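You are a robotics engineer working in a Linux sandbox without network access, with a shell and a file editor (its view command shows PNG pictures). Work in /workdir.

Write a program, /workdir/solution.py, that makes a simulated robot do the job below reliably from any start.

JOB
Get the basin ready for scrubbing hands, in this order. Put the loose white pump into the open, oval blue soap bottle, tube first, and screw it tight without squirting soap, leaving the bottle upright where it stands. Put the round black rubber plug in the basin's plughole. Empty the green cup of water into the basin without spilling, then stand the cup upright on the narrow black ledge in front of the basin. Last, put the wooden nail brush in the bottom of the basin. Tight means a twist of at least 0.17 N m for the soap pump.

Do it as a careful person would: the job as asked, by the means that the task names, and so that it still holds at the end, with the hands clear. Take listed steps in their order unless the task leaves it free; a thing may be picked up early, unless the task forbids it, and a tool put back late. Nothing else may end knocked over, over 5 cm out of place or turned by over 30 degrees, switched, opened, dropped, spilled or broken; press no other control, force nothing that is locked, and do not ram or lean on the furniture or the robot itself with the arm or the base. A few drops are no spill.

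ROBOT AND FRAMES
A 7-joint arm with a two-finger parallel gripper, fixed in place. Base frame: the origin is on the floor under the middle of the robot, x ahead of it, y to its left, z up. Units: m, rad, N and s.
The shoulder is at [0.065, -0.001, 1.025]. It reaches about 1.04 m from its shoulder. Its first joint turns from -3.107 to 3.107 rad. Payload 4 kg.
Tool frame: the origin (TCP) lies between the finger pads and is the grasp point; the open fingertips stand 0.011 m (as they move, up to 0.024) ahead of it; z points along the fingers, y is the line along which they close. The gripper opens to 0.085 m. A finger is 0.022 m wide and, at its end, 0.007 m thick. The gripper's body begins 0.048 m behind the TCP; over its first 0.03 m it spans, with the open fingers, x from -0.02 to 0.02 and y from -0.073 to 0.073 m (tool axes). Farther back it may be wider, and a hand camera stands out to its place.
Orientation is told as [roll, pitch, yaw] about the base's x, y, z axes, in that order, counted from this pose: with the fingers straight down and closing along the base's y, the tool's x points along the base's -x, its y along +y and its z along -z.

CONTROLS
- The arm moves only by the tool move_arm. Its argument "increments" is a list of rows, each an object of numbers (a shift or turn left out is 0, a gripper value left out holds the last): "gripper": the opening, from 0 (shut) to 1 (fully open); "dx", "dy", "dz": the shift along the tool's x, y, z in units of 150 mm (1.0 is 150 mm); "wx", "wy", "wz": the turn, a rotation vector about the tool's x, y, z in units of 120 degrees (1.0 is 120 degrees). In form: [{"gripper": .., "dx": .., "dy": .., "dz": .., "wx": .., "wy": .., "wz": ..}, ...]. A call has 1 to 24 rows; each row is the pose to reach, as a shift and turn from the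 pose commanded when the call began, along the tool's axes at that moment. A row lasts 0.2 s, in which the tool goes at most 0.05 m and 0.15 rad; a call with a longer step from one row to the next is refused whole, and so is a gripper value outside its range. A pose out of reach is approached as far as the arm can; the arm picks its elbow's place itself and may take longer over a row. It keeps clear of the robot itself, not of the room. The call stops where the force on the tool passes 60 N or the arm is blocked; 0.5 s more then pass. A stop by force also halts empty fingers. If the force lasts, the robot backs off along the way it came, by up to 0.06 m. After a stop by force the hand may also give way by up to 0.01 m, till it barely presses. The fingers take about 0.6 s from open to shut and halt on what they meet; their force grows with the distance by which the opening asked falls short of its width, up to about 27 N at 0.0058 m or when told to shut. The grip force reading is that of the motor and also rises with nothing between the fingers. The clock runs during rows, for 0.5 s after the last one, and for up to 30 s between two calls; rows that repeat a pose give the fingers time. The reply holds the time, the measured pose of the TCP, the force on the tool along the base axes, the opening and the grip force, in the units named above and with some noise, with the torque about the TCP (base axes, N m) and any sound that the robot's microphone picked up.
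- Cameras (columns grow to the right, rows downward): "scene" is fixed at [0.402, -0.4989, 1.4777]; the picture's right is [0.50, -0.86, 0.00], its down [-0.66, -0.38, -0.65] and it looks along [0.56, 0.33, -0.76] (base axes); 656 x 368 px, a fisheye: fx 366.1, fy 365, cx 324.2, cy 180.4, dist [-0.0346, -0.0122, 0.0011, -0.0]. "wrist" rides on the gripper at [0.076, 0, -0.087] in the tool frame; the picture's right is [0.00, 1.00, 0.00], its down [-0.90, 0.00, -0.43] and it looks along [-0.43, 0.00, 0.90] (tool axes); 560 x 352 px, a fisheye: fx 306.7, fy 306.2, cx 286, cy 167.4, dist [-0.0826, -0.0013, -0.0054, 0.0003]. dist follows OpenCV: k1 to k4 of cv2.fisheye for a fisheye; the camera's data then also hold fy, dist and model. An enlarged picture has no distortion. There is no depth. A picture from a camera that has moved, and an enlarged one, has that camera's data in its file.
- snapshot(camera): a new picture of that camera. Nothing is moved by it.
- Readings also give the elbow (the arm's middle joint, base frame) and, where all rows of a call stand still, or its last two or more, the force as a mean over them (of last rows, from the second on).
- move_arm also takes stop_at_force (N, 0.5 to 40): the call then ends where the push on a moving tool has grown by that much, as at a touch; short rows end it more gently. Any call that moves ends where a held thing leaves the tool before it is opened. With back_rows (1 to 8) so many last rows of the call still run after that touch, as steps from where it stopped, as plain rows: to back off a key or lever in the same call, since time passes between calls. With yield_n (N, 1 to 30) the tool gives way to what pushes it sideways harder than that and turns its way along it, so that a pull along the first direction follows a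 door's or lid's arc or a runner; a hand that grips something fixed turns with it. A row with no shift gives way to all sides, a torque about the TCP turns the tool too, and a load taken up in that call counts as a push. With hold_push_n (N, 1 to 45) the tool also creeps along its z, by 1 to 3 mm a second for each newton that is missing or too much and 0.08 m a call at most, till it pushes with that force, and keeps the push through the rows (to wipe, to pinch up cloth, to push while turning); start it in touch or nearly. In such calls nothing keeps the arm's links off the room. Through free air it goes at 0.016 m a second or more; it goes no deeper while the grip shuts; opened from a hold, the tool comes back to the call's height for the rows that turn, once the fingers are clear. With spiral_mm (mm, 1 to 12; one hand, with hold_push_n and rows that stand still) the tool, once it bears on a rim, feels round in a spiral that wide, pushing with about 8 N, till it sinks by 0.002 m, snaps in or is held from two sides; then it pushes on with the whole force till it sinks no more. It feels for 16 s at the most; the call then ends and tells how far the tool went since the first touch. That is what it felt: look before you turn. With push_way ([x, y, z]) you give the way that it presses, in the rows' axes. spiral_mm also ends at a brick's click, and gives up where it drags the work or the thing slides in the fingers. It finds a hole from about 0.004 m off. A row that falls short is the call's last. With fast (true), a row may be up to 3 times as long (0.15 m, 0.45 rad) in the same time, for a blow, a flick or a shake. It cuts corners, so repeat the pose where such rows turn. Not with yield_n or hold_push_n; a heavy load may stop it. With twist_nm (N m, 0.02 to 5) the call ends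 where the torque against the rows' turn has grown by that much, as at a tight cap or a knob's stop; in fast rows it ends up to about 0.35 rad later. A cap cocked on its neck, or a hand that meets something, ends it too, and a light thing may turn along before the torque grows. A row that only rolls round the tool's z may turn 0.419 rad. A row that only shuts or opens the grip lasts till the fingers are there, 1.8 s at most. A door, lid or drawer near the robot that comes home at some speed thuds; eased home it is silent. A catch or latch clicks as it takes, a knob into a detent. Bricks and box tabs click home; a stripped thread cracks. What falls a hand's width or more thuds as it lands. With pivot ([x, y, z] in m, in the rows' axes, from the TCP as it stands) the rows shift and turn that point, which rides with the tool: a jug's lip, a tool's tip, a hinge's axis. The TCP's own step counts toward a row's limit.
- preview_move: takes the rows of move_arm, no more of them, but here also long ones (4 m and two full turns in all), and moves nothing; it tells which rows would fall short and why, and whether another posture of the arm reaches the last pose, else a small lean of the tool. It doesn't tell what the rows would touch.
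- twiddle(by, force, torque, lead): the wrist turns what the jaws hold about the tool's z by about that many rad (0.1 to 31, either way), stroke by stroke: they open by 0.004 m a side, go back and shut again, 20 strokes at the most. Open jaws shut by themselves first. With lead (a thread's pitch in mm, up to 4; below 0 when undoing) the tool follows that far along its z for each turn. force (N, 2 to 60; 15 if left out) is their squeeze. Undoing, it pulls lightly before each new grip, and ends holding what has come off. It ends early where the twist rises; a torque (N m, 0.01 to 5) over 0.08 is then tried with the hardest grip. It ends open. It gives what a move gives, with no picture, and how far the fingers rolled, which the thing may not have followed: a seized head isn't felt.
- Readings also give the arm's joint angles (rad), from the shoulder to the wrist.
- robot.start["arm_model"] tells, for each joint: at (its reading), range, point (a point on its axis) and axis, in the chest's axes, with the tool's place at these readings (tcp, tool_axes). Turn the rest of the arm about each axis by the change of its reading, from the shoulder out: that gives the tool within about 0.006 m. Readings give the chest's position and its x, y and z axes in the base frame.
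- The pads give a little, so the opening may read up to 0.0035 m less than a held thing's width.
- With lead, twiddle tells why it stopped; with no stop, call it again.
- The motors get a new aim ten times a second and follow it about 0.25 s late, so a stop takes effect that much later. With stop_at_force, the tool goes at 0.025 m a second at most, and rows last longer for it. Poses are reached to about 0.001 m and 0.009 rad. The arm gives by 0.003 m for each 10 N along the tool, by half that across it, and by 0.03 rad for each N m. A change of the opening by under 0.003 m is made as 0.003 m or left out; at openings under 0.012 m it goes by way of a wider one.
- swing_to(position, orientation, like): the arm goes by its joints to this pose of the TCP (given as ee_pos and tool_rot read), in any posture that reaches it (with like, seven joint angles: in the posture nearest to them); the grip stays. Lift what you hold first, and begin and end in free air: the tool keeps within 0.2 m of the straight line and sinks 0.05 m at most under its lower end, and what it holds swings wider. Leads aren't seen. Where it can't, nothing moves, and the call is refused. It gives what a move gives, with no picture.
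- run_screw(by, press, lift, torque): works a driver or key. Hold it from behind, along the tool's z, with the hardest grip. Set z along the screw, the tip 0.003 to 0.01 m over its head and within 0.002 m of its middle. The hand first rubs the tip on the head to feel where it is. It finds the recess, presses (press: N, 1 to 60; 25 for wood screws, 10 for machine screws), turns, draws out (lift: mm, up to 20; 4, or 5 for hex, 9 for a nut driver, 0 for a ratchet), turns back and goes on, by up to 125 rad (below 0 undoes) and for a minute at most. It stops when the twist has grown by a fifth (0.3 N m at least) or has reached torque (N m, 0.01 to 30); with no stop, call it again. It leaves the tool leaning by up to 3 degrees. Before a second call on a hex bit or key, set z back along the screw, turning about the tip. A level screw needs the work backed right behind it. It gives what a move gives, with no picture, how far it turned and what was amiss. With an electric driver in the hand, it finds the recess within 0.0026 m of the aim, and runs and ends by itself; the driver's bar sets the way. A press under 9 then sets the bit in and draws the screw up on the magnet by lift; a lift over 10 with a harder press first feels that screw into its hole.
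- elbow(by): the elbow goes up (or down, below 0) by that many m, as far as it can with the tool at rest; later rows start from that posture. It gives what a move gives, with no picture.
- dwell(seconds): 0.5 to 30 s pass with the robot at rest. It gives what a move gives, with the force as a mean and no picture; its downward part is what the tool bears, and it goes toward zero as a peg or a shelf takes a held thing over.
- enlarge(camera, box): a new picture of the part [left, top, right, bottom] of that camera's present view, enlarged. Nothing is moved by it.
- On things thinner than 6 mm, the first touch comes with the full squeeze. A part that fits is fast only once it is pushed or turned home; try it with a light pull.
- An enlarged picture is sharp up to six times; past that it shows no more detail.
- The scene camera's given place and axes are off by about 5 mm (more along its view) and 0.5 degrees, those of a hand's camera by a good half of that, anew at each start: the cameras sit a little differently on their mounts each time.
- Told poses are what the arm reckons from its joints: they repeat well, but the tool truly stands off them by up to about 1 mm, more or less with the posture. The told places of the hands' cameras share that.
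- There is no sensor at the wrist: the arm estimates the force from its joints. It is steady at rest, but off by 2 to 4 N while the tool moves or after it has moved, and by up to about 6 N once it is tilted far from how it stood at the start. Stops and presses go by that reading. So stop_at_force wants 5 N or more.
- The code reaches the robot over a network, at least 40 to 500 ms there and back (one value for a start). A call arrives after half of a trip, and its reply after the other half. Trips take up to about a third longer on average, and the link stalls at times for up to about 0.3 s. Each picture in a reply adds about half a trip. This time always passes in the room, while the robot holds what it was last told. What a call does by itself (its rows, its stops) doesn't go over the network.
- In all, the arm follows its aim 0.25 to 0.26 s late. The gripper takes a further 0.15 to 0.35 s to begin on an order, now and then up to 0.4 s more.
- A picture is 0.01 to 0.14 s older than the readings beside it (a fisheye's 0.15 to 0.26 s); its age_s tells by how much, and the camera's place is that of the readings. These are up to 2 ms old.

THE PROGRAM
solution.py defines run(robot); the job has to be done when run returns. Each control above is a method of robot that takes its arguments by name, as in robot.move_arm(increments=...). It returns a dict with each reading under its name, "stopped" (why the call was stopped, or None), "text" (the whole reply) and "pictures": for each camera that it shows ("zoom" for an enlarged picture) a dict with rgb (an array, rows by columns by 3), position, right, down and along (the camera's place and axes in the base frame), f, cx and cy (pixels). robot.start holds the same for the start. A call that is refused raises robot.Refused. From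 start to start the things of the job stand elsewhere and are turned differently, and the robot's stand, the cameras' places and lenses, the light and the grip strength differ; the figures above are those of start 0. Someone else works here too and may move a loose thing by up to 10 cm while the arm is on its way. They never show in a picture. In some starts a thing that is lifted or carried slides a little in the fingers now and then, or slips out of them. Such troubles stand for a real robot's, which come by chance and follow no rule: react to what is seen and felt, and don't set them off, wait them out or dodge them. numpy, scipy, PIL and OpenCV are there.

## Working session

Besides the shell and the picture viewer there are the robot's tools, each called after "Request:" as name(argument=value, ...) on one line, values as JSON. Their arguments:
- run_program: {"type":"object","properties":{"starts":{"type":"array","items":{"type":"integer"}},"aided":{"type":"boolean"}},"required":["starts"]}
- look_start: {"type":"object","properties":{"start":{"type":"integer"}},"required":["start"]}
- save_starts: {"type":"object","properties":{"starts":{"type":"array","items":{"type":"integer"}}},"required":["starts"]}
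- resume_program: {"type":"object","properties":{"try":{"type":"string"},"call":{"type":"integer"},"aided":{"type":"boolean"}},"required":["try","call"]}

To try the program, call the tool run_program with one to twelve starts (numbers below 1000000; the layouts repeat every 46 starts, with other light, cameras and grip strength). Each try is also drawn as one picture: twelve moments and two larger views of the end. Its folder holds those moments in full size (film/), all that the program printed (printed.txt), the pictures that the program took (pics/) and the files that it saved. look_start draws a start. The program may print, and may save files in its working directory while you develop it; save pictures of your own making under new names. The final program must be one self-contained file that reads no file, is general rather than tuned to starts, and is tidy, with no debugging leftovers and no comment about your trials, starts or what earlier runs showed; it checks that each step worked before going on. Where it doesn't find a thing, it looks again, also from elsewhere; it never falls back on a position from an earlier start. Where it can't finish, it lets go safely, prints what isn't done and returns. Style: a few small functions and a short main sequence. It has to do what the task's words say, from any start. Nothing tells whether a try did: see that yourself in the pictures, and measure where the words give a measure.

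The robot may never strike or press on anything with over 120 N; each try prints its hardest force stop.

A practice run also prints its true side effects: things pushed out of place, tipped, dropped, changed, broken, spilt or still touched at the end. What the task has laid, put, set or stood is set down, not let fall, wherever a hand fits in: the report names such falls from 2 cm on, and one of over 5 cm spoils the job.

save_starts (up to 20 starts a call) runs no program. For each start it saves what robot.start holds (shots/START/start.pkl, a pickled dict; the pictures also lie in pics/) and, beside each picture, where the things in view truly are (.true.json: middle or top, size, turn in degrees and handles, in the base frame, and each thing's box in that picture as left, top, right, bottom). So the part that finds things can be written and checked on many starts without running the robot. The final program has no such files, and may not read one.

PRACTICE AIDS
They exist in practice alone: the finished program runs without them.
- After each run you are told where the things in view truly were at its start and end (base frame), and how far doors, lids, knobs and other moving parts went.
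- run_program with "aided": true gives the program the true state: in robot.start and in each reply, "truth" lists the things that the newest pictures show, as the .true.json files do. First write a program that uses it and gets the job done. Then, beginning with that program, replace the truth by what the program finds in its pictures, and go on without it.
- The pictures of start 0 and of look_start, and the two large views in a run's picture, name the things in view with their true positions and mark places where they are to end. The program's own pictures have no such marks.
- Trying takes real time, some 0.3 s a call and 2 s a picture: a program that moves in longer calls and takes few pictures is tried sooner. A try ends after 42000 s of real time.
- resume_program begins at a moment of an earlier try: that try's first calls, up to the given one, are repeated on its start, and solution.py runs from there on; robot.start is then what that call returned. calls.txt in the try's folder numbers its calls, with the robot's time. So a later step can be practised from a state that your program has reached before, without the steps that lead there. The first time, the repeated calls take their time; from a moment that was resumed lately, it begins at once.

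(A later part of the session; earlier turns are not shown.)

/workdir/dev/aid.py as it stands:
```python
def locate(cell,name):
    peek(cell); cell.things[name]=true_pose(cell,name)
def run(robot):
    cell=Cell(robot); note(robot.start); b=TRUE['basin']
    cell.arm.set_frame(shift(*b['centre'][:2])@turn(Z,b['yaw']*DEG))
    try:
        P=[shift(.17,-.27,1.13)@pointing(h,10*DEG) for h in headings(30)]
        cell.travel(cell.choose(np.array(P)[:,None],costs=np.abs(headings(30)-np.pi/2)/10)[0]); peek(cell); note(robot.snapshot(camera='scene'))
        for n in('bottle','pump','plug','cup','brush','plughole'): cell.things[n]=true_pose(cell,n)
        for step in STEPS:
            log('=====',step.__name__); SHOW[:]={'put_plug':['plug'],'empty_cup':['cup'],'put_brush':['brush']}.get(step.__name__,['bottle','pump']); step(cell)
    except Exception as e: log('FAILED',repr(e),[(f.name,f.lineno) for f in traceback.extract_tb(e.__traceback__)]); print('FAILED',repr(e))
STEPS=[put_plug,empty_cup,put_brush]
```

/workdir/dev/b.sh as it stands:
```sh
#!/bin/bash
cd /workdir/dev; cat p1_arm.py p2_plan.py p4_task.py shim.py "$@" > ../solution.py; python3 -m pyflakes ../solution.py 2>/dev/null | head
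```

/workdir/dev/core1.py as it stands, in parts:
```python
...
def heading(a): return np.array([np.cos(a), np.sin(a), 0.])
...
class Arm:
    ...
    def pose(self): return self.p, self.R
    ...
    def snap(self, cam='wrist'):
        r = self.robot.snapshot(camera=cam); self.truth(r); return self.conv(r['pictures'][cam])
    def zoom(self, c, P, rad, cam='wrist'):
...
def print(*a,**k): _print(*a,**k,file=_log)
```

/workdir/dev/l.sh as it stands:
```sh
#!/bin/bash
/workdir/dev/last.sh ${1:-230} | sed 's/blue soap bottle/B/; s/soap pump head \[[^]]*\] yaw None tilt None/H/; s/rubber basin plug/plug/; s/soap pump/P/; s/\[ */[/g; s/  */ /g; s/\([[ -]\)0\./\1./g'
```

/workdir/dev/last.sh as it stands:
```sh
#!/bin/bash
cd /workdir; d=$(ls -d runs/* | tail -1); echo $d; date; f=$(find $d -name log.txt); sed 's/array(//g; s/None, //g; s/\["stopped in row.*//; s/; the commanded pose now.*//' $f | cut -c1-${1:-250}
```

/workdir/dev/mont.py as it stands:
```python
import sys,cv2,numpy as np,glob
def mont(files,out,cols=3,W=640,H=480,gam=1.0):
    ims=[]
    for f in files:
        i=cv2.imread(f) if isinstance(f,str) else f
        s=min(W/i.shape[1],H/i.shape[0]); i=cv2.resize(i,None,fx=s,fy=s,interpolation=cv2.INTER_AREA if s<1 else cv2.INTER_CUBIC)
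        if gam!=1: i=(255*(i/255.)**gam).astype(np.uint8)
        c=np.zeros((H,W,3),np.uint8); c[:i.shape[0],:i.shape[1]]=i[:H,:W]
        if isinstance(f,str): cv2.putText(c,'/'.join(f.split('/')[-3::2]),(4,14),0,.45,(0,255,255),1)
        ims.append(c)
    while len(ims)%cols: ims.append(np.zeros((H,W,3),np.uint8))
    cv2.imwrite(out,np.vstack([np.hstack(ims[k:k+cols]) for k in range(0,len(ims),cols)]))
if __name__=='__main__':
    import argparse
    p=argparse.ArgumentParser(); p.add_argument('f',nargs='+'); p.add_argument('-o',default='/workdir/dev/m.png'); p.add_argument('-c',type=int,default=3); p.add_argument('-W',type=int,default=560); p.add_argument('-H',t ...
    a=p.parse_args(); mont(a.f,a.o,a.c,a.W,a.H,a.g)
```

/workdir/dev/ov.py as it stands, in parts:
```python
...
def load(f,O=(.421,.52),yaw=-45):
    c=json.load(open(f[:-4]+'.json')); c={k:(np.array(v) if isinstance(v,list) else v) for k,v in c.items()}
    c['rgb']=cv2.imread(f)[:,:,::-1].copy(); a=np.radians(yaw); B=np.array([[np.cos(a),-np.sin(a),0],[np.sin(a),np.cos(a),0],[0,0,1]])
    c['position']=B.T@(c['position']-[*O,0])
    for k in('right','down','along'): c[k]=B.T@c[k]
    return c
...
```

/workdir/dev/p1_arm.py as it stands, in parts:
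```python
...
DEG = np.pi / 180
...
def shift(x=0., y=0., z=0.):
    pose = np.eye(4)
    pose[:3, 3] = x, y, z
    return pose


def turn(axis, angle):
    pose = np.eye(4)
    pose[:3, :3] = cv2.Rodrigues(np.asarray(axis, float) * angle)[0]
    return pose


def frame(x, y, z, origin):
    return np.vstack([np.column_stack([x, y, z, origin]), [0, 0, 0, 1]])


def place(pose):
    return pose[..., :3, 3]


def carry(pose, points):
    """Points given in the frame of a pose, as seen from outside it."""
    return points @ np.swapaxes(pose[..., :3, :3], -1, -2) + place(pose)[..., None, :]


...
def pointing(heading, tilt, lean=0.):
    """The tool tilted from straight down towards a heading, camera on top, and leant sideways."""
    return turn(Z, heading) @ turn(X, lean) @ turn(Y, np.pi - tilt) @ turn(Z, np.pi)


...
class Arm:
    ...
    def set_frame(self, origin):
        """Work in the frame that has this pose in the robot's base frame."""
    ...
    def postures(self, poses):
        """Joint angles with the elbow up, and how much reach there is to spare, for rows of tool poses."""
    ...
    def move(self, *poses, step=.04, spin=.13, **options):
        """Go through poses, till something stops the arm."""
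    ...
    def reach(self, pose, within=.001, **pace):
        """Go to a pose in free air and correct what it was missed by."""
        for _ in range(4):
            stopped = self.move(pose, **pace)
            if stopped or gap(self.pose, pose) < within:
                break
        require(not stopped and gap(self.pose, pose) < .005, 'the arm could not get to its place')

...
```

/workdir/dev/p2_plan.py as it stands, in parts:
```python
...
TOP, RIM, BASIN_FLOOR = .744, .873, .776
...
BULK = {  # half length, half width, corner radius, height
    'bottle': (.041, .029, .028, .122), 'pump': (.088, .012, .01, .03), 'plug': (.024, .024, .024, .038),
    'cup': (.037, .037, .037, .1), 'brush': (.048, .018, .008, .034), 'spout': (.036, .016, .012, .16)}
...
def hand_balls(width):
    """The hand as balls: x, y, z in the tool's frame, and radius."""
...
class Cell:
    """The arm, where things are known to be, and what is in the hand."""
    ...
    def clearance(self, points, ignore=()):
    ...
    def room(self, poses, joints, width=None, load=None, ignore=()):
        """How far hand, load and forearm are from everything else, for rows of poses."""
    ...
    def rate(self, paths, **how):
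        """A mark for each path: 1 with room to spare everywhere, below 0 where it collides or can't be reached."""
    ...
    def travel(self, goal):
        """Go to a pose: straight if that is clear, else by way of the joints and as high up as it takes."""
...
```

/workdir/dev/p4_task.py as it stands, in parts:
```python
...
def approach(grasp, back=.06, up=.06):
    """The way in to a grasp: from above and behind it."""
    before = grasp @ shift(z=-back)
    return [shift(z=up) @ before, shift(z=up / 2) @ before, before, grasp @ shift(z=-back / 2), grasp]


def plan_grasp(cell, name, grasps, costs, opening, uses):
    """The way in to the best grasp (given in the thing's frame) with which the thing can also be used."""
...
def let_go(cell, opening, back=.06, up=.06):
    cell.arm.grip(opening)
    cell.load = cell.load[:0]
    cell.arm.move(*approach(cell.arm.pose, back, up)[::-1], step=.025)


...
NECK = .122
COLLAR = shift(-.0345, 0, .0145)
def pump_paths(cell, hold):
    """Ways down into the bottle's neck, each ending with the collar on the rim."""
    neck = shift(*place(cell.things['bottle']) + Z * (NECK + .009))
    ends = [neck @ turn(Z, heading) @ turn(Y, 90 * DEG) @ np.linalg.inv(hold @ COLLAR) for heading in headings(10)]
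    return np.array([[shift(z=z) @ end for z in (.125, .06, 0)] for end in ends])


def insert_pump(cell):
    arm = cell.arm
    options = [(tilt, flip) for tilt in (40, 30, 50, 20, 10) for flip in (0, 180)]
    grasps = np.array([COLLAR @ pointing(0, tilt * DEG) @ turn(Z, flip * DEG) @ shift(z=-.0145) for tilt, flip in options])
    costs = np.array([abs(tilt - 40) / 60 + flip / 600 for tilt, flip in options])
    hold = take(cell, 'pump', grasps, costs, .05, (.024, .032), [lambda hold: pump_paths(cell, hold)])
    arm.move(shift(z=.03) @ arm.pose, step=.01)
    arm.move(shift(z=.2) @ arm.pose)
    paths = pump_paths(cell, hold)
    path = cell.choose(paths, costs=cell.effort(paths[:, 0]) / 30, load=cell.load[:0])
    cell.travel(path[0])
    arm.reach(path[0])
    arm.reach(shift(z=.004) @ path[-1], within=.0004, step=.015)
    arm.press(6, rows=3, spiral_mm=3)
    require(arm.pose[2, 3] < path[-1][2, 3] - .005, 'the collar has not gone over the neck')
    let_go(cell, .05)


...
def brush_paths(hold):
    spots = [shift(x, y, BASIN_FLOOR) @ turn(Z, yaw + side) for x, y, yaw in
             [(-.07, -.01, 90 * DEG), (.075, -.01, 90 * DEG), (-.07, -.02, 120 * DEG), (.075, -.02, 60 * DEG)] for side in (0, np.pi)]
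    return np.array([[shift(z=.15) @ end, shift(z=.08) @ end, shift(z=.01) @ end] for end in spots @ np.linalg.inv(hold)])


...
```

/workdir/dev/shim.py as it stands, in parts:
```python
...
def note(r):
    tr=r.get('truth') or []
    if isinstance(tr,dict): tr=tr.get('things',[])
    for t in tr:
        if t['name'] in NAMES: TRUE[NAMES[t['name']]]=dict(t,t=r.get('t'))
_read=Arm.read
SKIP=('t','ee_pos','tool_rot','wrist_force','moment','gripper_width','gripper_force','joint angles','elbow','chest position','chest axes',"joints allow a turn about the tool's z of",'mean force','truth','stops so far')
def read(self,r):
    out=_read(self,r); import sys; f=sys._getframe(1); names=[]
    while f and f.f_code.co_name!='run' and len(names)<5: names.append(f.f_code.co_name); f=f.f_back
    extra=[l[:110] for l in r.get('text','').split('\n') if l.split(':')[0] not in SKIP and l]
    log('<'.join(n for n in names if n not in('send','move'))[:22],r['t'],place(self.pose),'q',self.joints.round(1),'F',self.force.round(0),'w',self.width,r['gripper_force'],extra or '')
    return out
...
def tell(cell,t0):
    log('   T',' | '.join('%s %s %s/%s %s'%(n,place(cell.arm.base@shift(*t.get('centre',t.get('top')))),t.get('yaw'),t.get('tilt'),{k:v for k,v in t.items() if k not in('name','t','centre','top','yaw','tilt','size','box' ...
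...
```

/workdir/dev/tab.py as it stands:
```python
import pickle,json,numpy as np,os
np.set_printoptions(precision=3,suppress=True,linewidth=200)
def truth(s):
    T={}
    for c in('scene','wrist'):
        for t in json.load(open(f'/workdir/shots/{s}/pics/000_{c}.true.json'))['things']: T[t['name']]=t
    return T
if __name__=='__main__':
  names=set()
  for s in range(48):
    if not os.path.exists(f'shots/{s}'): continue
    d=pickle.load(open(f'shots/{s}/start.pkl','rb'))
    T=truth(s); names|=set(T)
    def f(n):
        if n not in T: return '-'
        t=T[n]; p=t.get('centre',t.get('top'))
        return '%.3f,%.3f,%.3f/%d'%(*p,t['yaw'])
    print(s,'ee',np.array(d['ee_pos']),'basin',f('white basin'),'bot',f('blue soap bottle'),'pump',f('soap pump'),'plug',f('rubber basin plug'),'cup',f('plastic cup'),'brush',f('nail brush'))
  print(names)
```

Request:
run_program(starts=[1], aided=true)

```text
start 1: the program ran to its end; ended at 150 s after 91 calls; force stops 0; side effects: none; picture: runs/023_start1/film.png
truly, at the start (base frame, m): blue soap bottle middle [0.254, 0.334, 0.805], turned -51.0 degrees; rubber basin plug middle [0.39, 0.233, 0.763], turned -177.0 degrees; plughole top [0.419, 0.514, 0.772], turned -45.0 degrees; plastic cup middle [0.598, -0.011, 0.794], turned 35.0 degrees; white basin middle [0.421, 0.52, 0.808], turned -45.0 degrees; basin ledge top [0.249, 0.348, 0.744], turned -45.0 degrees; nail brush middle [0.153, 0.439, 0.761], turned -49.0 degrees; basin top [0.421, 0.52, 0.78], turned -45.0 degrees; soap pump head middle [0.328, 0.243, 0.755], slid to -0.0 (shut 0.0, open 0.011); soap pump middle [0.3, 0.32, 0.758], turned 26.0 degrees
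truly, at the end (base frame, m): blue soap bottle middle [0.254, 0.334, 0.805], turned -51.0 degrees; rubber basin plug middle [0.419, 0.514, 0.791], turned 166.0 degrees; plughole top [0.419, 0.514, 0.772], turned -45.0 degrees; plastic cup middle [0.389, 0.206, 0.794], turned 120.0 degrees; white basin middle [0.421, 0.52, 0.808], turned -45.0 degrees; basin ledge top [0.249, 0.348, 0.744], turned -45.0 degrees; nail brush middle [0.366, 0.568, 0.798], turned -137.0 degrees; basin top [0.421, 0.52, 0.78], turned -45.0 degrees; tap knob middle [0.497, 0.59, 1.034], turned to 0.0 degrees (shut 0.0, open 90.0); soap pump middle [0.3, 0.32, 0.758], turned 26.0 degrees; soap pump head middle [0.328, 0.243, 0.755], slid to -0.0 (shut 0.0, open 0.011)
truly, parts that move: soap pump head slides from 0 (shut) to 11 (open) mm: -0 at the start, -0 to -0 on the way, -0 at the end; tap knob turns from 0 (shut) to 90 (open) degrees: 0 at the start, 0 to 0 on the way, 0 at the end; spare pump head slides from 0 (shut) to 11 (open) mm: -0 at the start, -0 to -0 on the way, -0 at the end
```

```bash
cd /workdir && dev/l.sh 200 | tail -n +7 | grep -v '^grip<close\|^close_in'
```

```text
===== put_plug
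reach<travel<close_in 9.9 [.169 -.2363 .902 ] q [.7 .3 -. 2.1 .2 .6 -.8] F [-. 1. .] w .0853 .1 
 T plug [.181 -.2249 .763 ] -177.0/0 
 T plug [.181 -.2249 .763 ] -177.0/0 
 T plug [.181 -.2249 .763 ] -177.0/0 
grip<take<put_plug 20.3 [.1788 -.228 .7829] q [.8 .6 .1 2.2 .3 .2 -.9] F [-1. 1. 2.] w .0115 26.7 
put_plug 22.2 [.1696 -.2368 .9827] q [.7 .2 -. 1.9 .2 .9 -.8] F [1. 1. -.] w .0115 27.0 
reach<travel<put_plug 24.6 [-.0044 -.0102 .9786] q [1.1 .8 . .9 .2 1.4 -1.4] F [-. 1. .] w .004 23.5 
put_plug 26.7 [-. -.0083 .8193] q [1.1 .9 . 1.2 .2 1. -1.4] F [-1. . 1.] w .004 23.5 
reach<put_plug 27.6 [.0008 -.0081 .8196] q [1.1 .9 . 1.2 .2 1. -1.4] F [-2. 2. 1.] w .004 23.7 
reach<put_plug 28.4 [-.0005 -.008 .8185] q [1.1 .9 . 1.2 .2 1. -1.4] F [-1. 1. -1.] w .004 23.6 
press<put_plug 30.2 [-.0017 -.0082 .8165] q [1.1 .9 . 1.2 .2 1. -1.4] F [-3. -. 4.] w .004 23.5 
 T plug [.0028 -.0057 .791 ] 165.0/3 
press<put_plug 32.4 [-.0017 -.0082 .8165] q [1.1 .9 . 1.2 .2 1. -1.4] F [-2. -3. 10.] w .004 23.6 
 T plug [.0028 -.0057 .791 ] 165.0/3 
press<put_plug 34.4 [-.0017 -.0082 .8165] q [1.1 .9 . 1.2 .2 1. -1.4] F [-2. -7. 21.] w .004 23.3 
 T plug [.0028 -.0057 .791 ] 165.0/3 
press<put_plug 36.5 [-.0017 -.0082 .8165] q [1.1 .9 . 1.2 .2 1. -1.4] F [-1. -11. 29.] w .004 23.3 
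 T plug [.0028 -.0057 .791 ] 165.0/3 
press<put_plug 38.6 [-.0018 -.0082 .8154] q [1.1 .9 . 1.2 .2 1. -1.4] F [-. -15. 39.] w .004 23.3 
 T plug [.0028 -.0057 .791 ] 165.0/3 
press<put_plug 40.8 [-.0016 -.0081 .8156] q [1.1 .9 . 1.2 .2 1. -1.4] F [-4. 1. -.] w .004 24.1 
 T plug [.0028 -.0057 .791 ] 165.0/2 
grip<let_go<put_plug 42.5 [-.0004 -.0071 .8156] q [1.1 .9 . 1.2 .2 1. -1.4] F [-1. 1. .] w .0399 .1 
let_go<put_plug 44.2 [-.0008 -.0081 .9153] q [1.1 .8 . 1.1 .2 1.2 -1.4] F [-1. 2. -.] w .0399 .0 
 T plug [.0028 -.0057 .791 ] 166.0/3 
===== empty_cup
reach<travel<close_in 47.2 [.0002 -.0087 1.1104] q [1.1 .8 .1 .4 .2 1.8 -1.3] F [-1. 2. .] w .0399 .2 
swing<travel<close_in< 57.2 [.5054 -.3054 1.1097] q [-.6 .3 -. 1.7 -1. 1.3 1.9] F [2. 2. -3.] w .0399 .1 
reach<travel<close_in 58.9 [.5049 -.3065 .9153] q [-.7 .7 -.1 1.9 -1.2 1. 2.5] F [2. 2. -3.] w .0399 .0 
 T cup [.5006 -.2503 .794 ] 35.0/0 
 T cup [.5006 -.2503 .794 ] 35.0/0 
 T cup [.5006 -.2503 .794 ] 35.0/0 
grip<take<empty_cup 69.7 [.5016 -.2569 .8208] q [-.6 .9 -.1 1.9 -1.5 .8 2.7] F [3. 1. -1.] w .0712 26.7 
empty_cup 72.2 [.5014 -.257 .9813] q [-.6 .5 -.1 1.9 -1.2 1. 2.2] F [2. . -4.] w .0712 26.7 
 T cup [.5013 -.2496 .954 ] 35.0/0 
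empty_cup 76.2 [.2482 -.1137 .9809] q [-.1 .7 -.3 1.6 -.9 1.2 2.1] F [3. . -2.] w .0712 26.8 
empty_cup 79.8 [.0676 -.0123 .8971] q [.3 1.1 -.3 1. -.6 1.4 2. ] F [1. -1. .] w .0712 26.7 
 T cup [.0615 -.012 .87 ] 120.0/0 
empty_cup 82.6 [.074 -.0079 .913 ] q [.4 .9 -.3 1.2 -.5 1.2 2.1] F [. 1. -1.] w .0712 26.9 
 T cup [.0757 -.0035 .886 ] 118.0/20 
empty_cup 85.3 [.0735 -.0088 .9301] q [.5 .7 -.2 1.4 -.4 .9 2. ] F [-. . -2.] w .0712 26.8 
 T cup [.0827 .0007 .906 ] 112.0/40 
empty_cup 88.0 [.0665 -.0118 .9457] q [.9 .5 . 1.6 -.1 .6 1.9] F [1. 2. -3.] w .0712 26.6 
 T cup [.082 .0014 .927 ] 101.0/61 
empty_cup 90.7 [.0581 -.0175 .9582] q [1.4 .5 .5 1.8 .2 .4 1.5] F [. 2. -2.] w .0712 26.3 
 T cup [.0785 -.0021 .948 ] 85.0/80 
empty_cup 93.4 [.0448 -.0247 .9667] q [1.9 .7 1. 1.9 .4 .2 1.1] F [1. 2. -3.] w .0712 25.5 
 T cup [.0672 -.0078 .965 ] 65.0/100 
empty_cup 98.2 [.0301 -.0332 .9688] q [1.9 .9 .8 1.9 1.5 .6 . ] F [1. 3. -4.] w .0712 26.0 
 T cup [.0516 -.0163 .977 ] 48.0/120 
empty_cup 105.6 [.0692 -.012 .9815] q [.2 1.1 -.9 .9 -.2 1.4 1.7] F [3. -. -1.] w .0712 26.2 
reach<travel<empty_cup 106.9 [.0695 -.0115 1.0397] q [.2 1.1 -.9 .8 -.2 1.5 1.6] F [1. . -.] w .0712 25.5 
swing<travel<empty_cup 110.1 [.2067 -.2447 1.0405] q [. .6 -. 1.5 -.6 1.8 2.4] F [2. . -1.] w .0712 25.1 
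reach<travel<empty_cup 111.2 [.2062 -.2444 .9802] q [. .7 -.1 1.6 -.6 1.6 2.5] F [1. -. -.] w .0712 25.7 
reach<empty_cup 113.2 [.2076 -.2442 .8289] q [. .9 -. 1.6 -.6 1.4 2.7] F [2. 1. .] w .0712 26.0 
reach<empty_cup 114.1 [.2074 -.2449 .8287] q [. .9 -. 1.6 -.6 1.4 2.7] F [3. . -.] w .0712 25.5 
 T cup [.2008 -.2447 .802 ] 120.0/0 
press<empty_cup 116.2 [.2072 -.2448 .821 ] q [. 1. -. 1.6 -.6 1.4 2.7] F [2. -. 3.] w .0712 25.5 
press<empty_cup 117.4 [.2073 -.2448 .8219] q [. 1. -. 1.6 -.6 1.4 2.7] F [3. -1. -.] w .0712 25.6 
grip<let_go<empty_cup 118.7 [.2073 -.2449 .8217] q [. 1. -. 1.6 -.6 1.4 2.7] F [2. -1. .] w .0853 .0 
let_go<empty_cup 120.4 [.2553 -.2453 .9166] q [-. .8 -. 1.5 -.6 1.6 2.6] F [3. -. -.] w .0853 .0 
 T cup [.1994 -.2447 .794 ] 120.0/0 
===== put_brush
reach<travel<close_in 123.4 [-.1126 -.2487 .8907] q [1.2 .4 -. 1.9 -.4 .7 1.4] F [. -. .] w .0853 .0 
 T brush [-.1322 -.2468 .761 ] -49.0/0 
 T brush [-.1322 -.2468 .761 ] -49.0/0 
 T brush [-.1322 -.2468 .761 ] -49.0/0 
grip<take<put_brush 134.2 [-.1282 -.247 .7712] q [1.1 .7 -.1 2. -.5 .4 1.5] F [1. -. 3.] w .0357 27.2 
put_brush 136.8 [-.1128 -.2476 .9679] q [1.2 .3 . 1.8 -.3 .9 1.3] F [-. . -.] w .0357 27.0 
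 T brush [-.1167 -.2468 .958 ] -49.0/0 
reach<travel<put_brush 140.2 [-.0701 -.0132 .953 ] q [1.4 .7 .5 1.2 -.3 1. -.1] F [-1. 1. -.] w .0357 26.8 
reach<put_brush 142.0 [-.0697 -.0137 .8132] q [1.4 .9 .5 1.4 -.4 .7 -. ] F [-. . -1.] w .0357 26.8 
press<put_brush 143.9 [-.0701 -.0139 .8091] q [1.4 .9 .4 1.4 -.4 .7 -. ] F [. -1. 5.] w .0357 26.4 
press<put_brush 145.1 [-.0702 -.0139 .8092] q [1.4 .9 .4 1.4 -.4 .7 -. ] F [. 1. 1.] w .0357 26.5 
grip<let_go<put_brush 147.2 [-.07 -.014 .8104] q [1.4 .9 .4 1.4 -.4 .7 -. ] F [-. 1. -.] w .0556 .0 
let_go<put_brush 149.2 [-.0704 -.0146 .9605] q [1.4 .7 .5 1.2 -.3 1. -.1] F [. 1. -1.] w .0556 .0 
 T brush [-.0728 -.0049 .798 ] -137.0/3 
```

View /workdir/runs/023_start1/film.png

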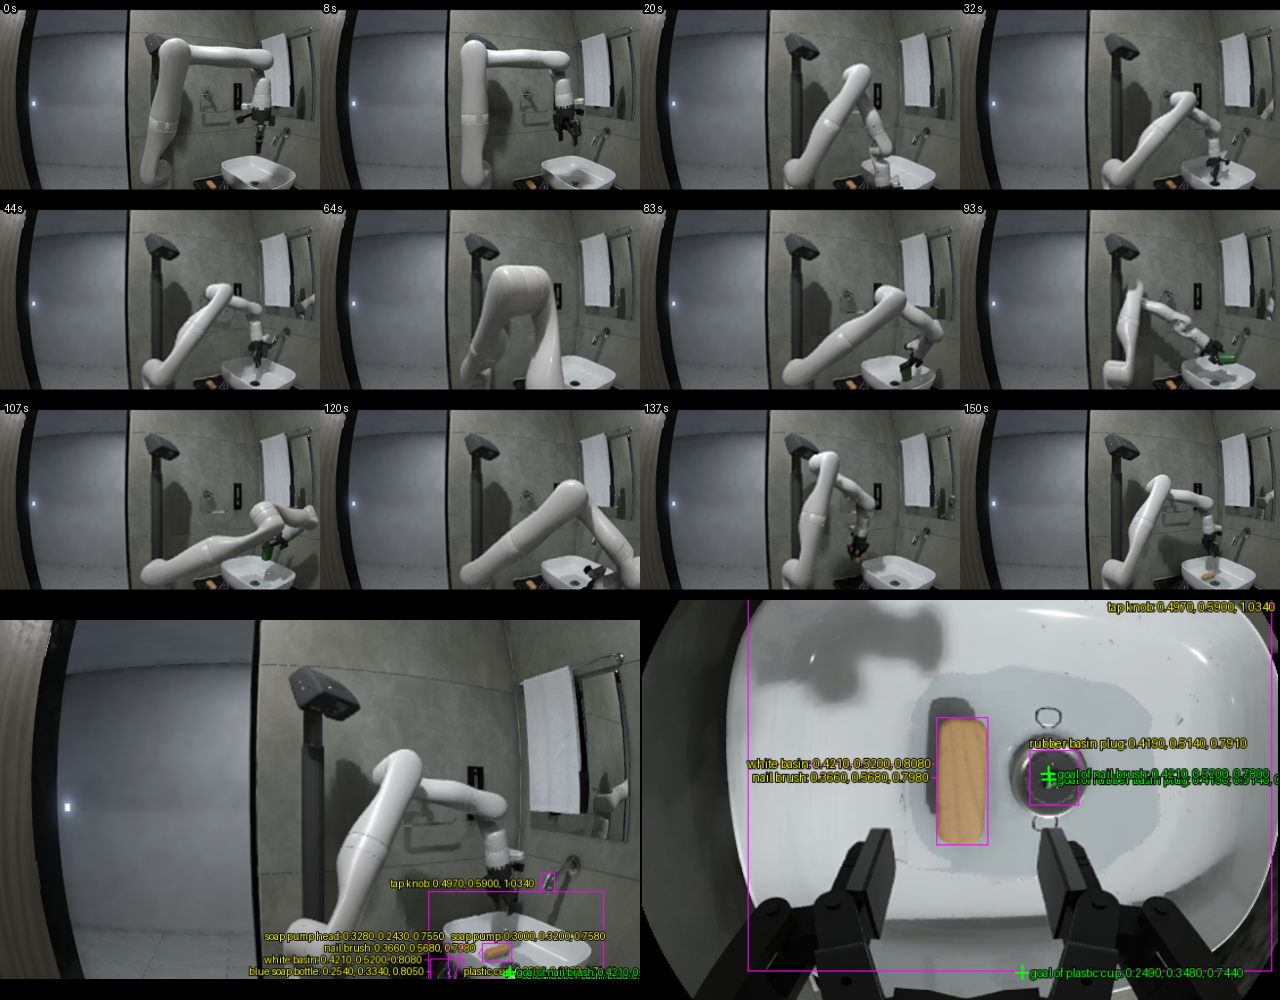

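```bash
cd /workdir && ls runs/023_start1/pics/*wrist.png | wc -l; python3 dev/mont.py $(ls runs/023_start1/pics/*wrist.png | sed -n '12p;13p;15p;16p;19p;20p;21p;22p;24p;26p;29p;31p') -c 4 -g .7 -W 480 -H 302
```

```text
30
```

View /workdir/dev/m.png

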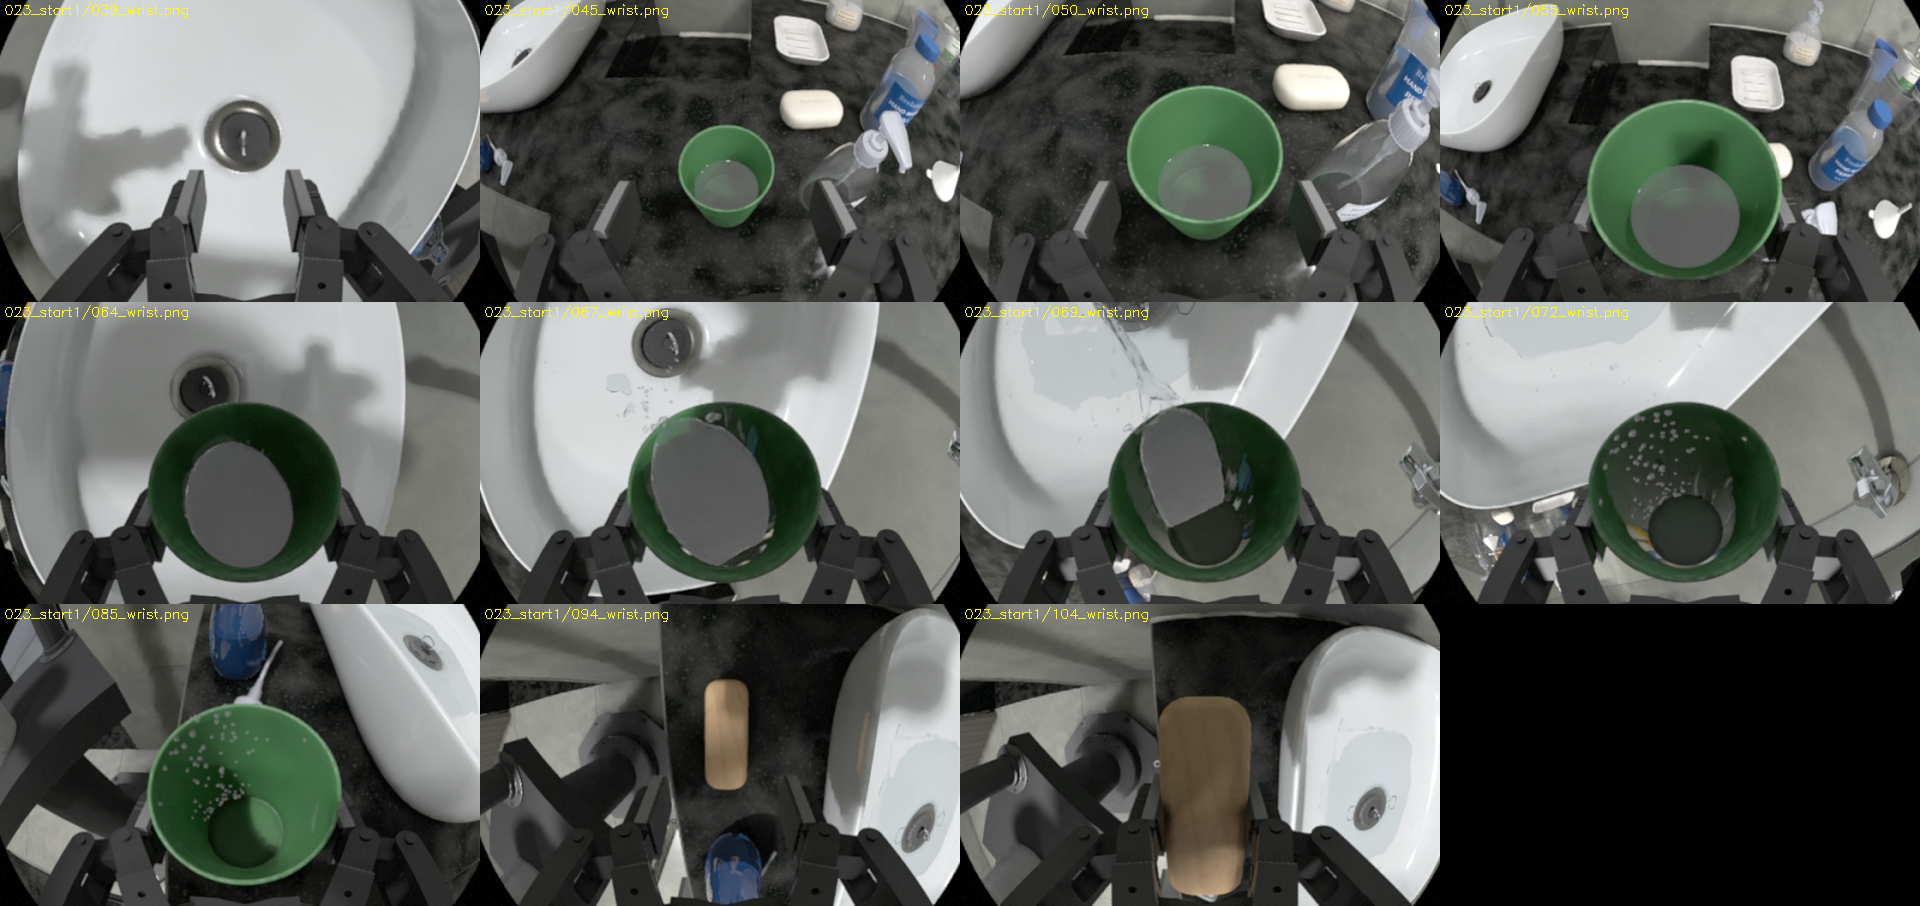

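```bash
cd /workdir/dev && cat > p3_cam.py <<'E'


# ---------------------------------------------------------------- seeing

CAMERA = shift(.076, 0, -.087) @ turn(Y, -25.5 * DEG)


class Picture:
    """A picture of the wrist camera, and where it was taken from."""

    def __init__(self, arm, data):
        self.data, self.rgb, self.tool, self.width = data, data['rgb'].astype(np.float32), arm.pose, arm.width
        self.told = arm.base @ frame(data['right'], data['down'], data['along'], data['position'])
        self.pose = self.told @ arm.mount

    def project(self, points):
        data = self.data
        seen = (points - place(self.pose)) @ self.pose[:3, :3]
        off = np.linalg.norm(seen[..., :2], axis=-1, keepdims=True) + 1e-12
        angle = np.minimum(np.arctan2(off, seen[..., 2:]), 1.3)
        if data.get('model') == 'fisheye':
            radius = angle * np.polyval([*data['dist'][::-1], 1], angle ** 2)
        else:
            radius = np.tan(angle)
        return seen[..., :2] / off * radius * [data['f'], data.get('fy', data['f'])] + [data['cx'], data['cy']]


def snap(arm):
    return Picture(arm, arm.robot.snapshot(camera='wrist')['pictures']['wrist'])


def zoom(arm, picture, point, radius):
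    """An enlarged picture of what lies within a radius of a point."""
    middle, size = picture.project(point), picture.rgb.shape[1::-1]
    half = max(picture.data['f'] * radius / np.linalg.norm(point - place(picture.pose)), 25)
    middle = np.clip(middle, 20, np.subtract(size, 20))
    box = np.r_[np.maximum(middle - half, 0), np.minimum(middle + half, size)]
    return Picture(arm, arm.robot.enlarge(camera='wrist', box=box.astype(int).tolist())['pictures']['zoom'])


def view_of(point, distance, heading, tilt=0.):
    """The tool's pose from which the camera looks at a point, tilted from straight down towards a heading."""
    return shift(*point) @ pointing(heading, tilt) @ shift(z=-distance) @ np.linalg.inv(CAMERA)
E
sed -i 's/p2_plan.py p4/p2_plan.py p3_cam.py p4/' b.sh
python3 - <<'E'
s=open('p4_task.py').read()
s=s.replace("""    arm.move(shift(z=.03) @ arm.pose, step=.01)
""","""    zz(cell, place(arm.pose @ hold @ COLLAR), .03)
    arm.move(shift(z=.03) @ arm.pose, step=.01)
""")
s=s.replace("""    arm.reach(path[0])
    arm.reach(shift(z=.004) @ path[-1], within=.0004, step=.015)
""","""    arm.reach(path[0])
    zz(cell, place(arm.pose @ hold @ COLLAR), .03)
    arm.reach(shift(z=.012) @ path[-1], within=.0004, step=.015)
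    zz(cell, place(arm.pose @ hold @ COLLAR) - .012 * Z, .035)
    arm.reach(shift(z=.004) @ path[-1], within=.0004, step=.015)
""")
s=s.replace("""    let_go(cell, .05)
""","""    zz(cell, place(arm.pose @ hold @ COLLAR), .035)
    let_go(cell, .05)
""")
s=s.replace("""    options = [(tilt, flip)""","""    neck = place(cell.things['bottle']) + NECK * Z
    for h in (60, 150):
        cell.travel(view_of(neck, .16, h * DEG)); zz(cell, neck, .025)
    options = [(tilt, flip)""")
s=s.replace("BASIN_FLOOR) @","BASIN_FLOOR + .005) @")
open('p4_task.py','w').write(s)
E
cat >> aid.py <<'E'
def zz(cell,P,r):
    r0=cell.arm.robot.snapshot(camera='wrist'); note(r0); tell(cell,r0.get('t')); zoom(cell.arm,Picture(cell.arm,r0['pictures']['wrist']),P,r)
STEPS=[insert_pump,tighten_pump]
E
./b.sh aid.py
```

```text
(no output)
```

Request:
run_program(starts=[8], aided=true)

```text
start 8: the program ran to its end; ended at 23 s after 11 calls; force stops 0; side effects: none; picture: runs/024_start8/film.png
truly, at the start (base frame, m): blue soap bottle middle [0.254, 0.405, 0.805], turned -51.0 degrees; rubber basin plug middle [0.382, 0.256, 0.763], turned 143.0 degrees; plughole top [0.419, 0.585, 0.772], turned -45.0 degrees; plastic cup middle [0.436, 0.115, 0.794], turned -37.0 degrees; white basin middle [0.421, 0.591, 0.808], turned -45.0 degrees; nail brush middle [0.17, 0.499, 0.761], turned -34.0 degrees; basin top [0.421, 0.591, 0.78], turned -45.0 degrees; soap pump head middle [0.328, 0.314, 0.755], slid to -0.0 (shut 0.0, open 0.011); soap pump middle [0.299, 0.391, 0.758], turned 26.0 degrees
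truly, at the end (base frame, m): blue soap bottle middle [0.254, 0.405, 0.805], turned -51.0 degrees; rubber basin plug middle [0.382, 0.256, 0.763], turned 143.0 degrees; plughole top [0.419, 0.585, 0.772], turned -45.0 degrees; plastic cup middle [0.436, 0.115, 0.794], turned -37.0 degrees; white basin middle [0.421, 0.591, 0.808], turned -45.0 degrees; nail brush middle [0.17, 0.499, 0.761], turned -34.0 degrees; basin top [0.421, 0.591, 0.78], turned -45.0 degrees; soap pump middle [0.299, 0.391, 0.758], turned 26.0 degrees; soap pump head middle [0.328, 0.314, 0.755], slid to -0.0 (shut 0.0, open 0.011); tap knob middle [0.497, 0.661, 1.034], turned to 0.0 degrees (shut 0.0, open 90.0)
truly, parts that move: soap pump head slides from 0 (shut) to 11 (open) mm: -0 at the start, -0 to -0 on the way, -0 at the end; tap knob turns from 0 (shut) to 90 (open) degrees: 0 at the start, 0 to 0 on the way, 0 at the end
FAILED Trouble('there is no way to take the pump')
```

```bash
cd /workdir && dev/l.sh 200 | tail -n +5 | grep -v '^grip<close\|^close_in\|^reach<\|^swing\|^grip<'
```

```text
 T bottle [.0134 -.2496 .805 ] -51.0/0 | pump [.0552 -.2277 .758 ] 26.0/90 
===== insert_pump
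 T bottle [.0134 -.2496 .805 ] -51.0/0 | pump [.0552 -.2277 .758 ] 26.0/90 
 T bottle [.0134 -.2496 .805 ] -51.0/0 | pump [.0552 -.2277 .758 ] 26.0/90 
FAILED Trouble('there is no way to take the pump') [('run', 655), ('insert_pump', 438), ('take', 397), ('plan_grasp', 375), ('require', 23)]
```

```bash
cd /workdir/dev && cat > t3.py <<'E'
import pickle,sys,time
exec(''.join(open('/workdir/dev/'+f).read() for f in('p1_arm.py','p2_plan.py','p3_cam.py','p4_task.py')))
np.set_printoptions(precision=2,suppress=True,linewidth=200)
from tab import truth
class Rb: pass
NAMES={'blue soap bottle':'bottle','rubber basin plug':'plug','plastic cup':'cup','nail brush':'brush'}
def cell_for(s):
    r=Rb(); r.start=pickle.load(open(f'/workdir/shots/{s}/start.pkl','rb')); c=Cell(r); T=truth(s)
    b=T['white basin']; c.arm.set_frame(shift(*b['centre'][:2])@turn(Z,b['yaw']*DEG))
    for k,n in NAMES.items():
        if k in T: c.things[n]=c.arm.base@shift(*T[k]['centre'][:2],TOP)@turn(Z,T[k]['yaw']*DEG)
    c.things['bottle']=shift(.013,-.25,TOP)@turn(Z,-6*DEG)
    c.things['pump']=shift(.056,-.227,TOP)@turn(Z,161*DEG)@shift(-.0125); c.things['plughole']=shift(.003,-.006,.772)
    return c
class Done(Exception): pass
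def desc(T):
    z=T[:3,2]; return 'h%d t%d'%(np.arctan2(T[1,0],T[0,0])/DEG%360,np.arccos(-z[2])/DEG)
def take(cell,name,grasps,costs,opening,widths,uses):
    try:
        g=plan_grasp(cell,name,grasps,costs,opening,uses); hold=np.linalg.inv(g)
        m=[cell.rate([approach(cell.things[name]@g)],width=opening,ignore=[name])[0]]+[cell.rate(u(hold),width=opening,ignore=[name]).max() for u in uses]
        raise Done('%s %s'%(desc(cell.things[name]@g),np.array(m)))
    except Trouble:
        raise Done('NONE %.2f'%cell.rate([approach(cell.things[name]@g) for g in grasps],width=opening,ignore=[name]).max())
def zz(*a): pass
if __name__=='__main__':
  Cell.travel=lambda *a:None
  for s in (map(int,sys.argv[1:]) if sys.argv[1:] else range(46)):
    c=cell_for(s); out=[]; t=time.time()
    for step,n in((insert_pump,'pump'),(put_plug,'plug'),(empty_cup,'cup'),(put_brush,'brush')):
        try: step(c)
        except Done as e: out.append(str(e))
        c.things.pop(n)
    print(s,' | '.join(out),'%.0fs'%(time.time()-t))
E
python3 t3.py 0 8; python3 - <<'E'
import sys; sys.argv=['x']; __name__='x'
exec(open('/workdir/dev/t3.py').read())
c=cell_for(8); a=c.arm; np.set_printoptions(precision=3)
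P=np.array(approach(c.things['pump']@COLLAR@pointing(0,40*DEG)@shift(z=-.0145))); q,sp=a.postures(P); print(q,c.room(P,q,width=.05,ignore=['pump']))
B=hand_balls(.05); d=c.clearance(carry(P,B[:,:3]),['pump'])-B[:,3]; print(B[d.argmin(1)],d.min(1))
hold=np.linalg.inv(COLLAR@pointing(0,40*DEG)@shift(z=-.0145)); print(c.rate(pump_paths(c,hold),width=.05,ignore=['pump']).round(1))
E
```

```text
0 NONE 1.00 | h178 t24 [1. 1.] | h301 t45 [1.    0.189 1.   ] | h241 t24 [0.229 0.071] 2s
8 NONE 0.97 | h188 t12 [1. 1.] | h143 t45 [1.    0.775 1.   ] | h190 t11 [0.784 1.   ] 1s
[[ 0.341  0.56   0.     2.032 -0.945  0.908  2.422]
 [ 0.341  0.63   0.     2.051 -1.006  0.858  2.517]
 [ 0.341  0.704  0.     2.062 -1.072  0.815  2.616]
 [ 0.391  0.761  0.     2.071 -1.17   0.771  2.689]
 [ 0.441  0.82   0.     2.072 -1.274  0.737  2.765]] [0.051 0.047 0.04  0.036 0.019]
[[ 0.008  0.029  0.018  0.004]
 [ 0.006  0.039 -0.029  0.013]
 [-0.008  0.029 -0.001  0.004]
 [-0.006  0.039 -0.029  0.013]
 [-0.04   0.    -0.103  0.022]] [0.051 0.047 0.04  0.036 0.019]
[-0.1 -0.1 -0.1 -0.3 -0.3 -0.1 -0.1 -0.4 -0.7 -1.  -1.2 -1.3 -1.2 -1.  -2.2 -3.2 -3.9 -4.3 -4.3 -4.2 -2.5 -1.  -0.1 -0.1 -0.1 -0.1 -0.1 -0.1 -0.2 -0.3 -0.2 -0.1 -0.1 -0.1 -0.1 -0.1]
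```

```bash
cd /workdir/dev && sed -i "s/'bottle': (.041, .029, .028, .122)/'bottle': (.041, .029, .028, .1)/; s/'pump': (.088, .012, .01, .03)/'pump': (.076, .015, .01, .03)/" p2_plan.py && python3 t3.py | sed 's/\[ */[/g; s/  */ /g; s/\([[ -]\)0\./\1./g; s/ [0-9]*s$//' | paste - - | cut -c1-230
```

```text
0 h161 t40 [1. .756] | h178 t24 [1. 1.] | h301 t45 [1. .189 1. ] | h241 t24 [.229 .071]	1 h161 t20 [.695 .738] | h168 t24 [1. 1.] | h95 t54 [.563 .752 .951] | h176 t15 [.239 1. ]
2 h161 t40 [.677 .756] | h131 t36 [.993 1. ] | h315 t45 [.881 .159 1. ] | NONE -.03	3 h161 t40 [.752 .756] | h291 t11 [1. .595] | h307 t45 [.36 .264 1. ] | h161 t15 [.924 1. ]
4 h161 t40 [1. .756] | h160 t24 [1. 1.] | h162 t45 [1. .306 1. ] | h65 t29 [.681 1. ]	5 h161 t40 [.765 .756] | h186 t11 [1. 1.] | h109 t55 [1. .49 1. ] | h189 t28 [.896 1. ]
6 h161 t40 [.752 .756] | h222 t11 [1. .314] | h170 t45 [1. .54 1. ] | h74 t45 [.506 .805]	7 h161 t29 [1. .742] | h178 t11 [1. 1.] | h117 t55 [.929 .691 .887] | h125 t32 [.435 1. ]
8 h161 t40 [.752 .756] | h188 t12 [1. 1.] | h143 t45 [1. .775 1. ] | h190 t11 [.85 1. ]	9 h161 t40 [.752 .756] | h210 t11 [1. 1.] | h128 t55 [1. .731 1. ] | h103 t45 [.113 .805]
10 h161 t29 [.709 .742] | h132 t24 [1. 1.] | h109 t54 [.823 .724 1. ] | h163 t45 [.225 .805]	11 h161 t29 [.889 .742] | h128 t36 [1. 1.] | h112 t65 [.672 .701 .806] | h302 t28 [1. 1.]
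12 h161 t40 [.753 .756] | h222 t11 [1. 1.] | h148 t54 [.739 .746 1. ] | h145 t32 [.943 1. ]	13 h161 t29 [.662 .742] | h174 t12 [.997 1. ] | h100 t54 [1. .77 .904] | h182 t37 [.284 1. ]
14 h161 t29 [1. .742] | h190 t11 [.84 1. ] | h94 t54 [.904 .712 .949] | NONE .01	15 h161 t20 [.732 .738] | h163 t12 [1. 1.] | h158 t54 [.331 .656 .937] | h79 t30 [.834 1. ]
16 h161 t40 [.763 .756] | h188 t12 [1. .595] | h315 t45 [1. .18 1. ] | h147 t29 [.287 1. ]	17 h161 t29 [.674 .742] | h128 t24 [.771 1. ] | h129 t65 [.645 .699 .807] | h165 t28 [.301 .59 ]
18 h161 t40 [.584 .756] | h137 t36 [.901 1. ] | h110 t54 [.874 1. 1. ] | h286 t28 [.353 .979]	19 h161 t40 [.7 .756] | h133 t11 [1. .484] | h104 t45 [1. .31 1. ] | h194 t12 [.721 .719]
20 h161 t40 [.752 .756] | h286 t11 [1. 1.] | h136 t55 [.919 .622 1. ] | h258 t11 [.224 .375]	21 h161 t40 [.752 .756] | h222 t11 [1. 1.] | h118 t55 [.785 .789 1. ] | h152 t30 [.194 1. ]
22 h161 t40 [.759 .756] | h217 t11 [1. 1.] | h84 t54 [1. .283 1. ] | h126 t19 [.876 1. ]	23 h161 t40 [.752 .756] | h26 t11 [.99 1. ] | h163 t45 [.754 .776 1. ] | h205 t19 [.45 1. ]
24 h161 t29 [.715 .742] | h121 t36 [.961 1. ] | h112 t45 [1. .308 1. ] | h211 t15 [.9 1. ]	25 h161 t40 [.789 .756] | h220 t11 [.985 1. ] | h101 t45 [1. .915 1. ] | h90 t46 [.196 1. ]
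26 h161 t20 [.284 .738] | h156 t24 [.972 1. ] | h155 t54 [.522 .769 1. ] | h100 t32 [.866 1. ]	27 h161 t40 [.753 .756] | h214 t11 [1. .595] | h116 t45 [1. .301 1. ] | h187 t12 [.787 .853]
28 h161 t29 [1. .742] | h208 t11 [1. 1.] | h120 t54 [1. .677 .909] | h152 t15 [.414 1. ]	29 h161 t40 [1. .756] | h186 t24 [.982 1. ] | h84 t45 [1. .307 1. ] | h269 t28 [.335 .356]
30 h161 t20 [.732 .738] | h161 t24 [.842 1. ] | h123 t54 [1. .73 1. ] | h153 t0 [.315 1. ]	31 h161 t40 [.616 .756] | h176 t24 [1. 1.] | h148 t54 [.484 .737 1. ] | NONE -.13
32 h161 t40 [1. .756] | h167 t12 [1. 1.] | h112 t54 [1. .509 1. ] | h189 t15 [.829 1. ]	33 h161 t29 [.862 .742] | h327 t11 [1. 1.] | h136 t45 [.983 .755 1. ] | h232 t19 [.893 1. ]
34 h161 t40 [.816 .756] | h171 t12 [1. 1.] | h336 t45 [1. .426 1. ] | h228 t28 [.325 .59 ]	35 h161 t20 [.698 .738] | h170 t36 [1. 1.] | h78 t54 [.672 .422 1. ] | h55 t37 [.461 1. ]
36 h161 t29 [1. .742] | h204 t12 [1. 1.] | h131 t54 [.543 .678 .91 ] | h162 t15 [.523 1. ]	37 h161 t29 [.875 .742] | h324 t12 [1. 1.] | h111 t54 [.834 .887 .88 ] | h295 t28 [.948 1. ]
38 h161 t40 [.749 .756] | h153 t11 [1. 1.] | h130 t54 [.815 .815 1. ] | h100 t32 [.808 1. ]	39 h161 t40 [.576 .756] | h130 t24 [.984 1. ] | h331 t45 [1. .207 1. ] | h146 t29 [.601 1. ]
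40 h161 t40 [.961 .756] | h192 t11 [1. 1.] | h155 t54 [.62 .767 1. ] | h177 t37 [.453 1. ]	41 h161 t40 [.803 .756] | h152 t24 [1. 1.] | h106 t55 [.71 .993 1. ] | h168 t37 [.24 1. ]
42 h161 t40 [.825 .756] | h129 t12 [.958 1. ] | h86 t45 [1. .779 1. ] | h306 t19 [.468 1. ]	43 h161 t29 [1. .742] | h301 t12 [1. 1.] | h123 t54 [.808 .632 .92 ] | h256 t11 [.74 .741]
44 h161 t20 [.496 .738] | h164 t24 [1. 1.] | h88 t54 [.685 .266 1. ] | h214 t28 [.169 .289]	45 h161 t40 [.631 .756] | h118 t36 [1. 1.] | h100 t55 [1. .492 1. ] | h162 t28 [.128 .59 ]
```

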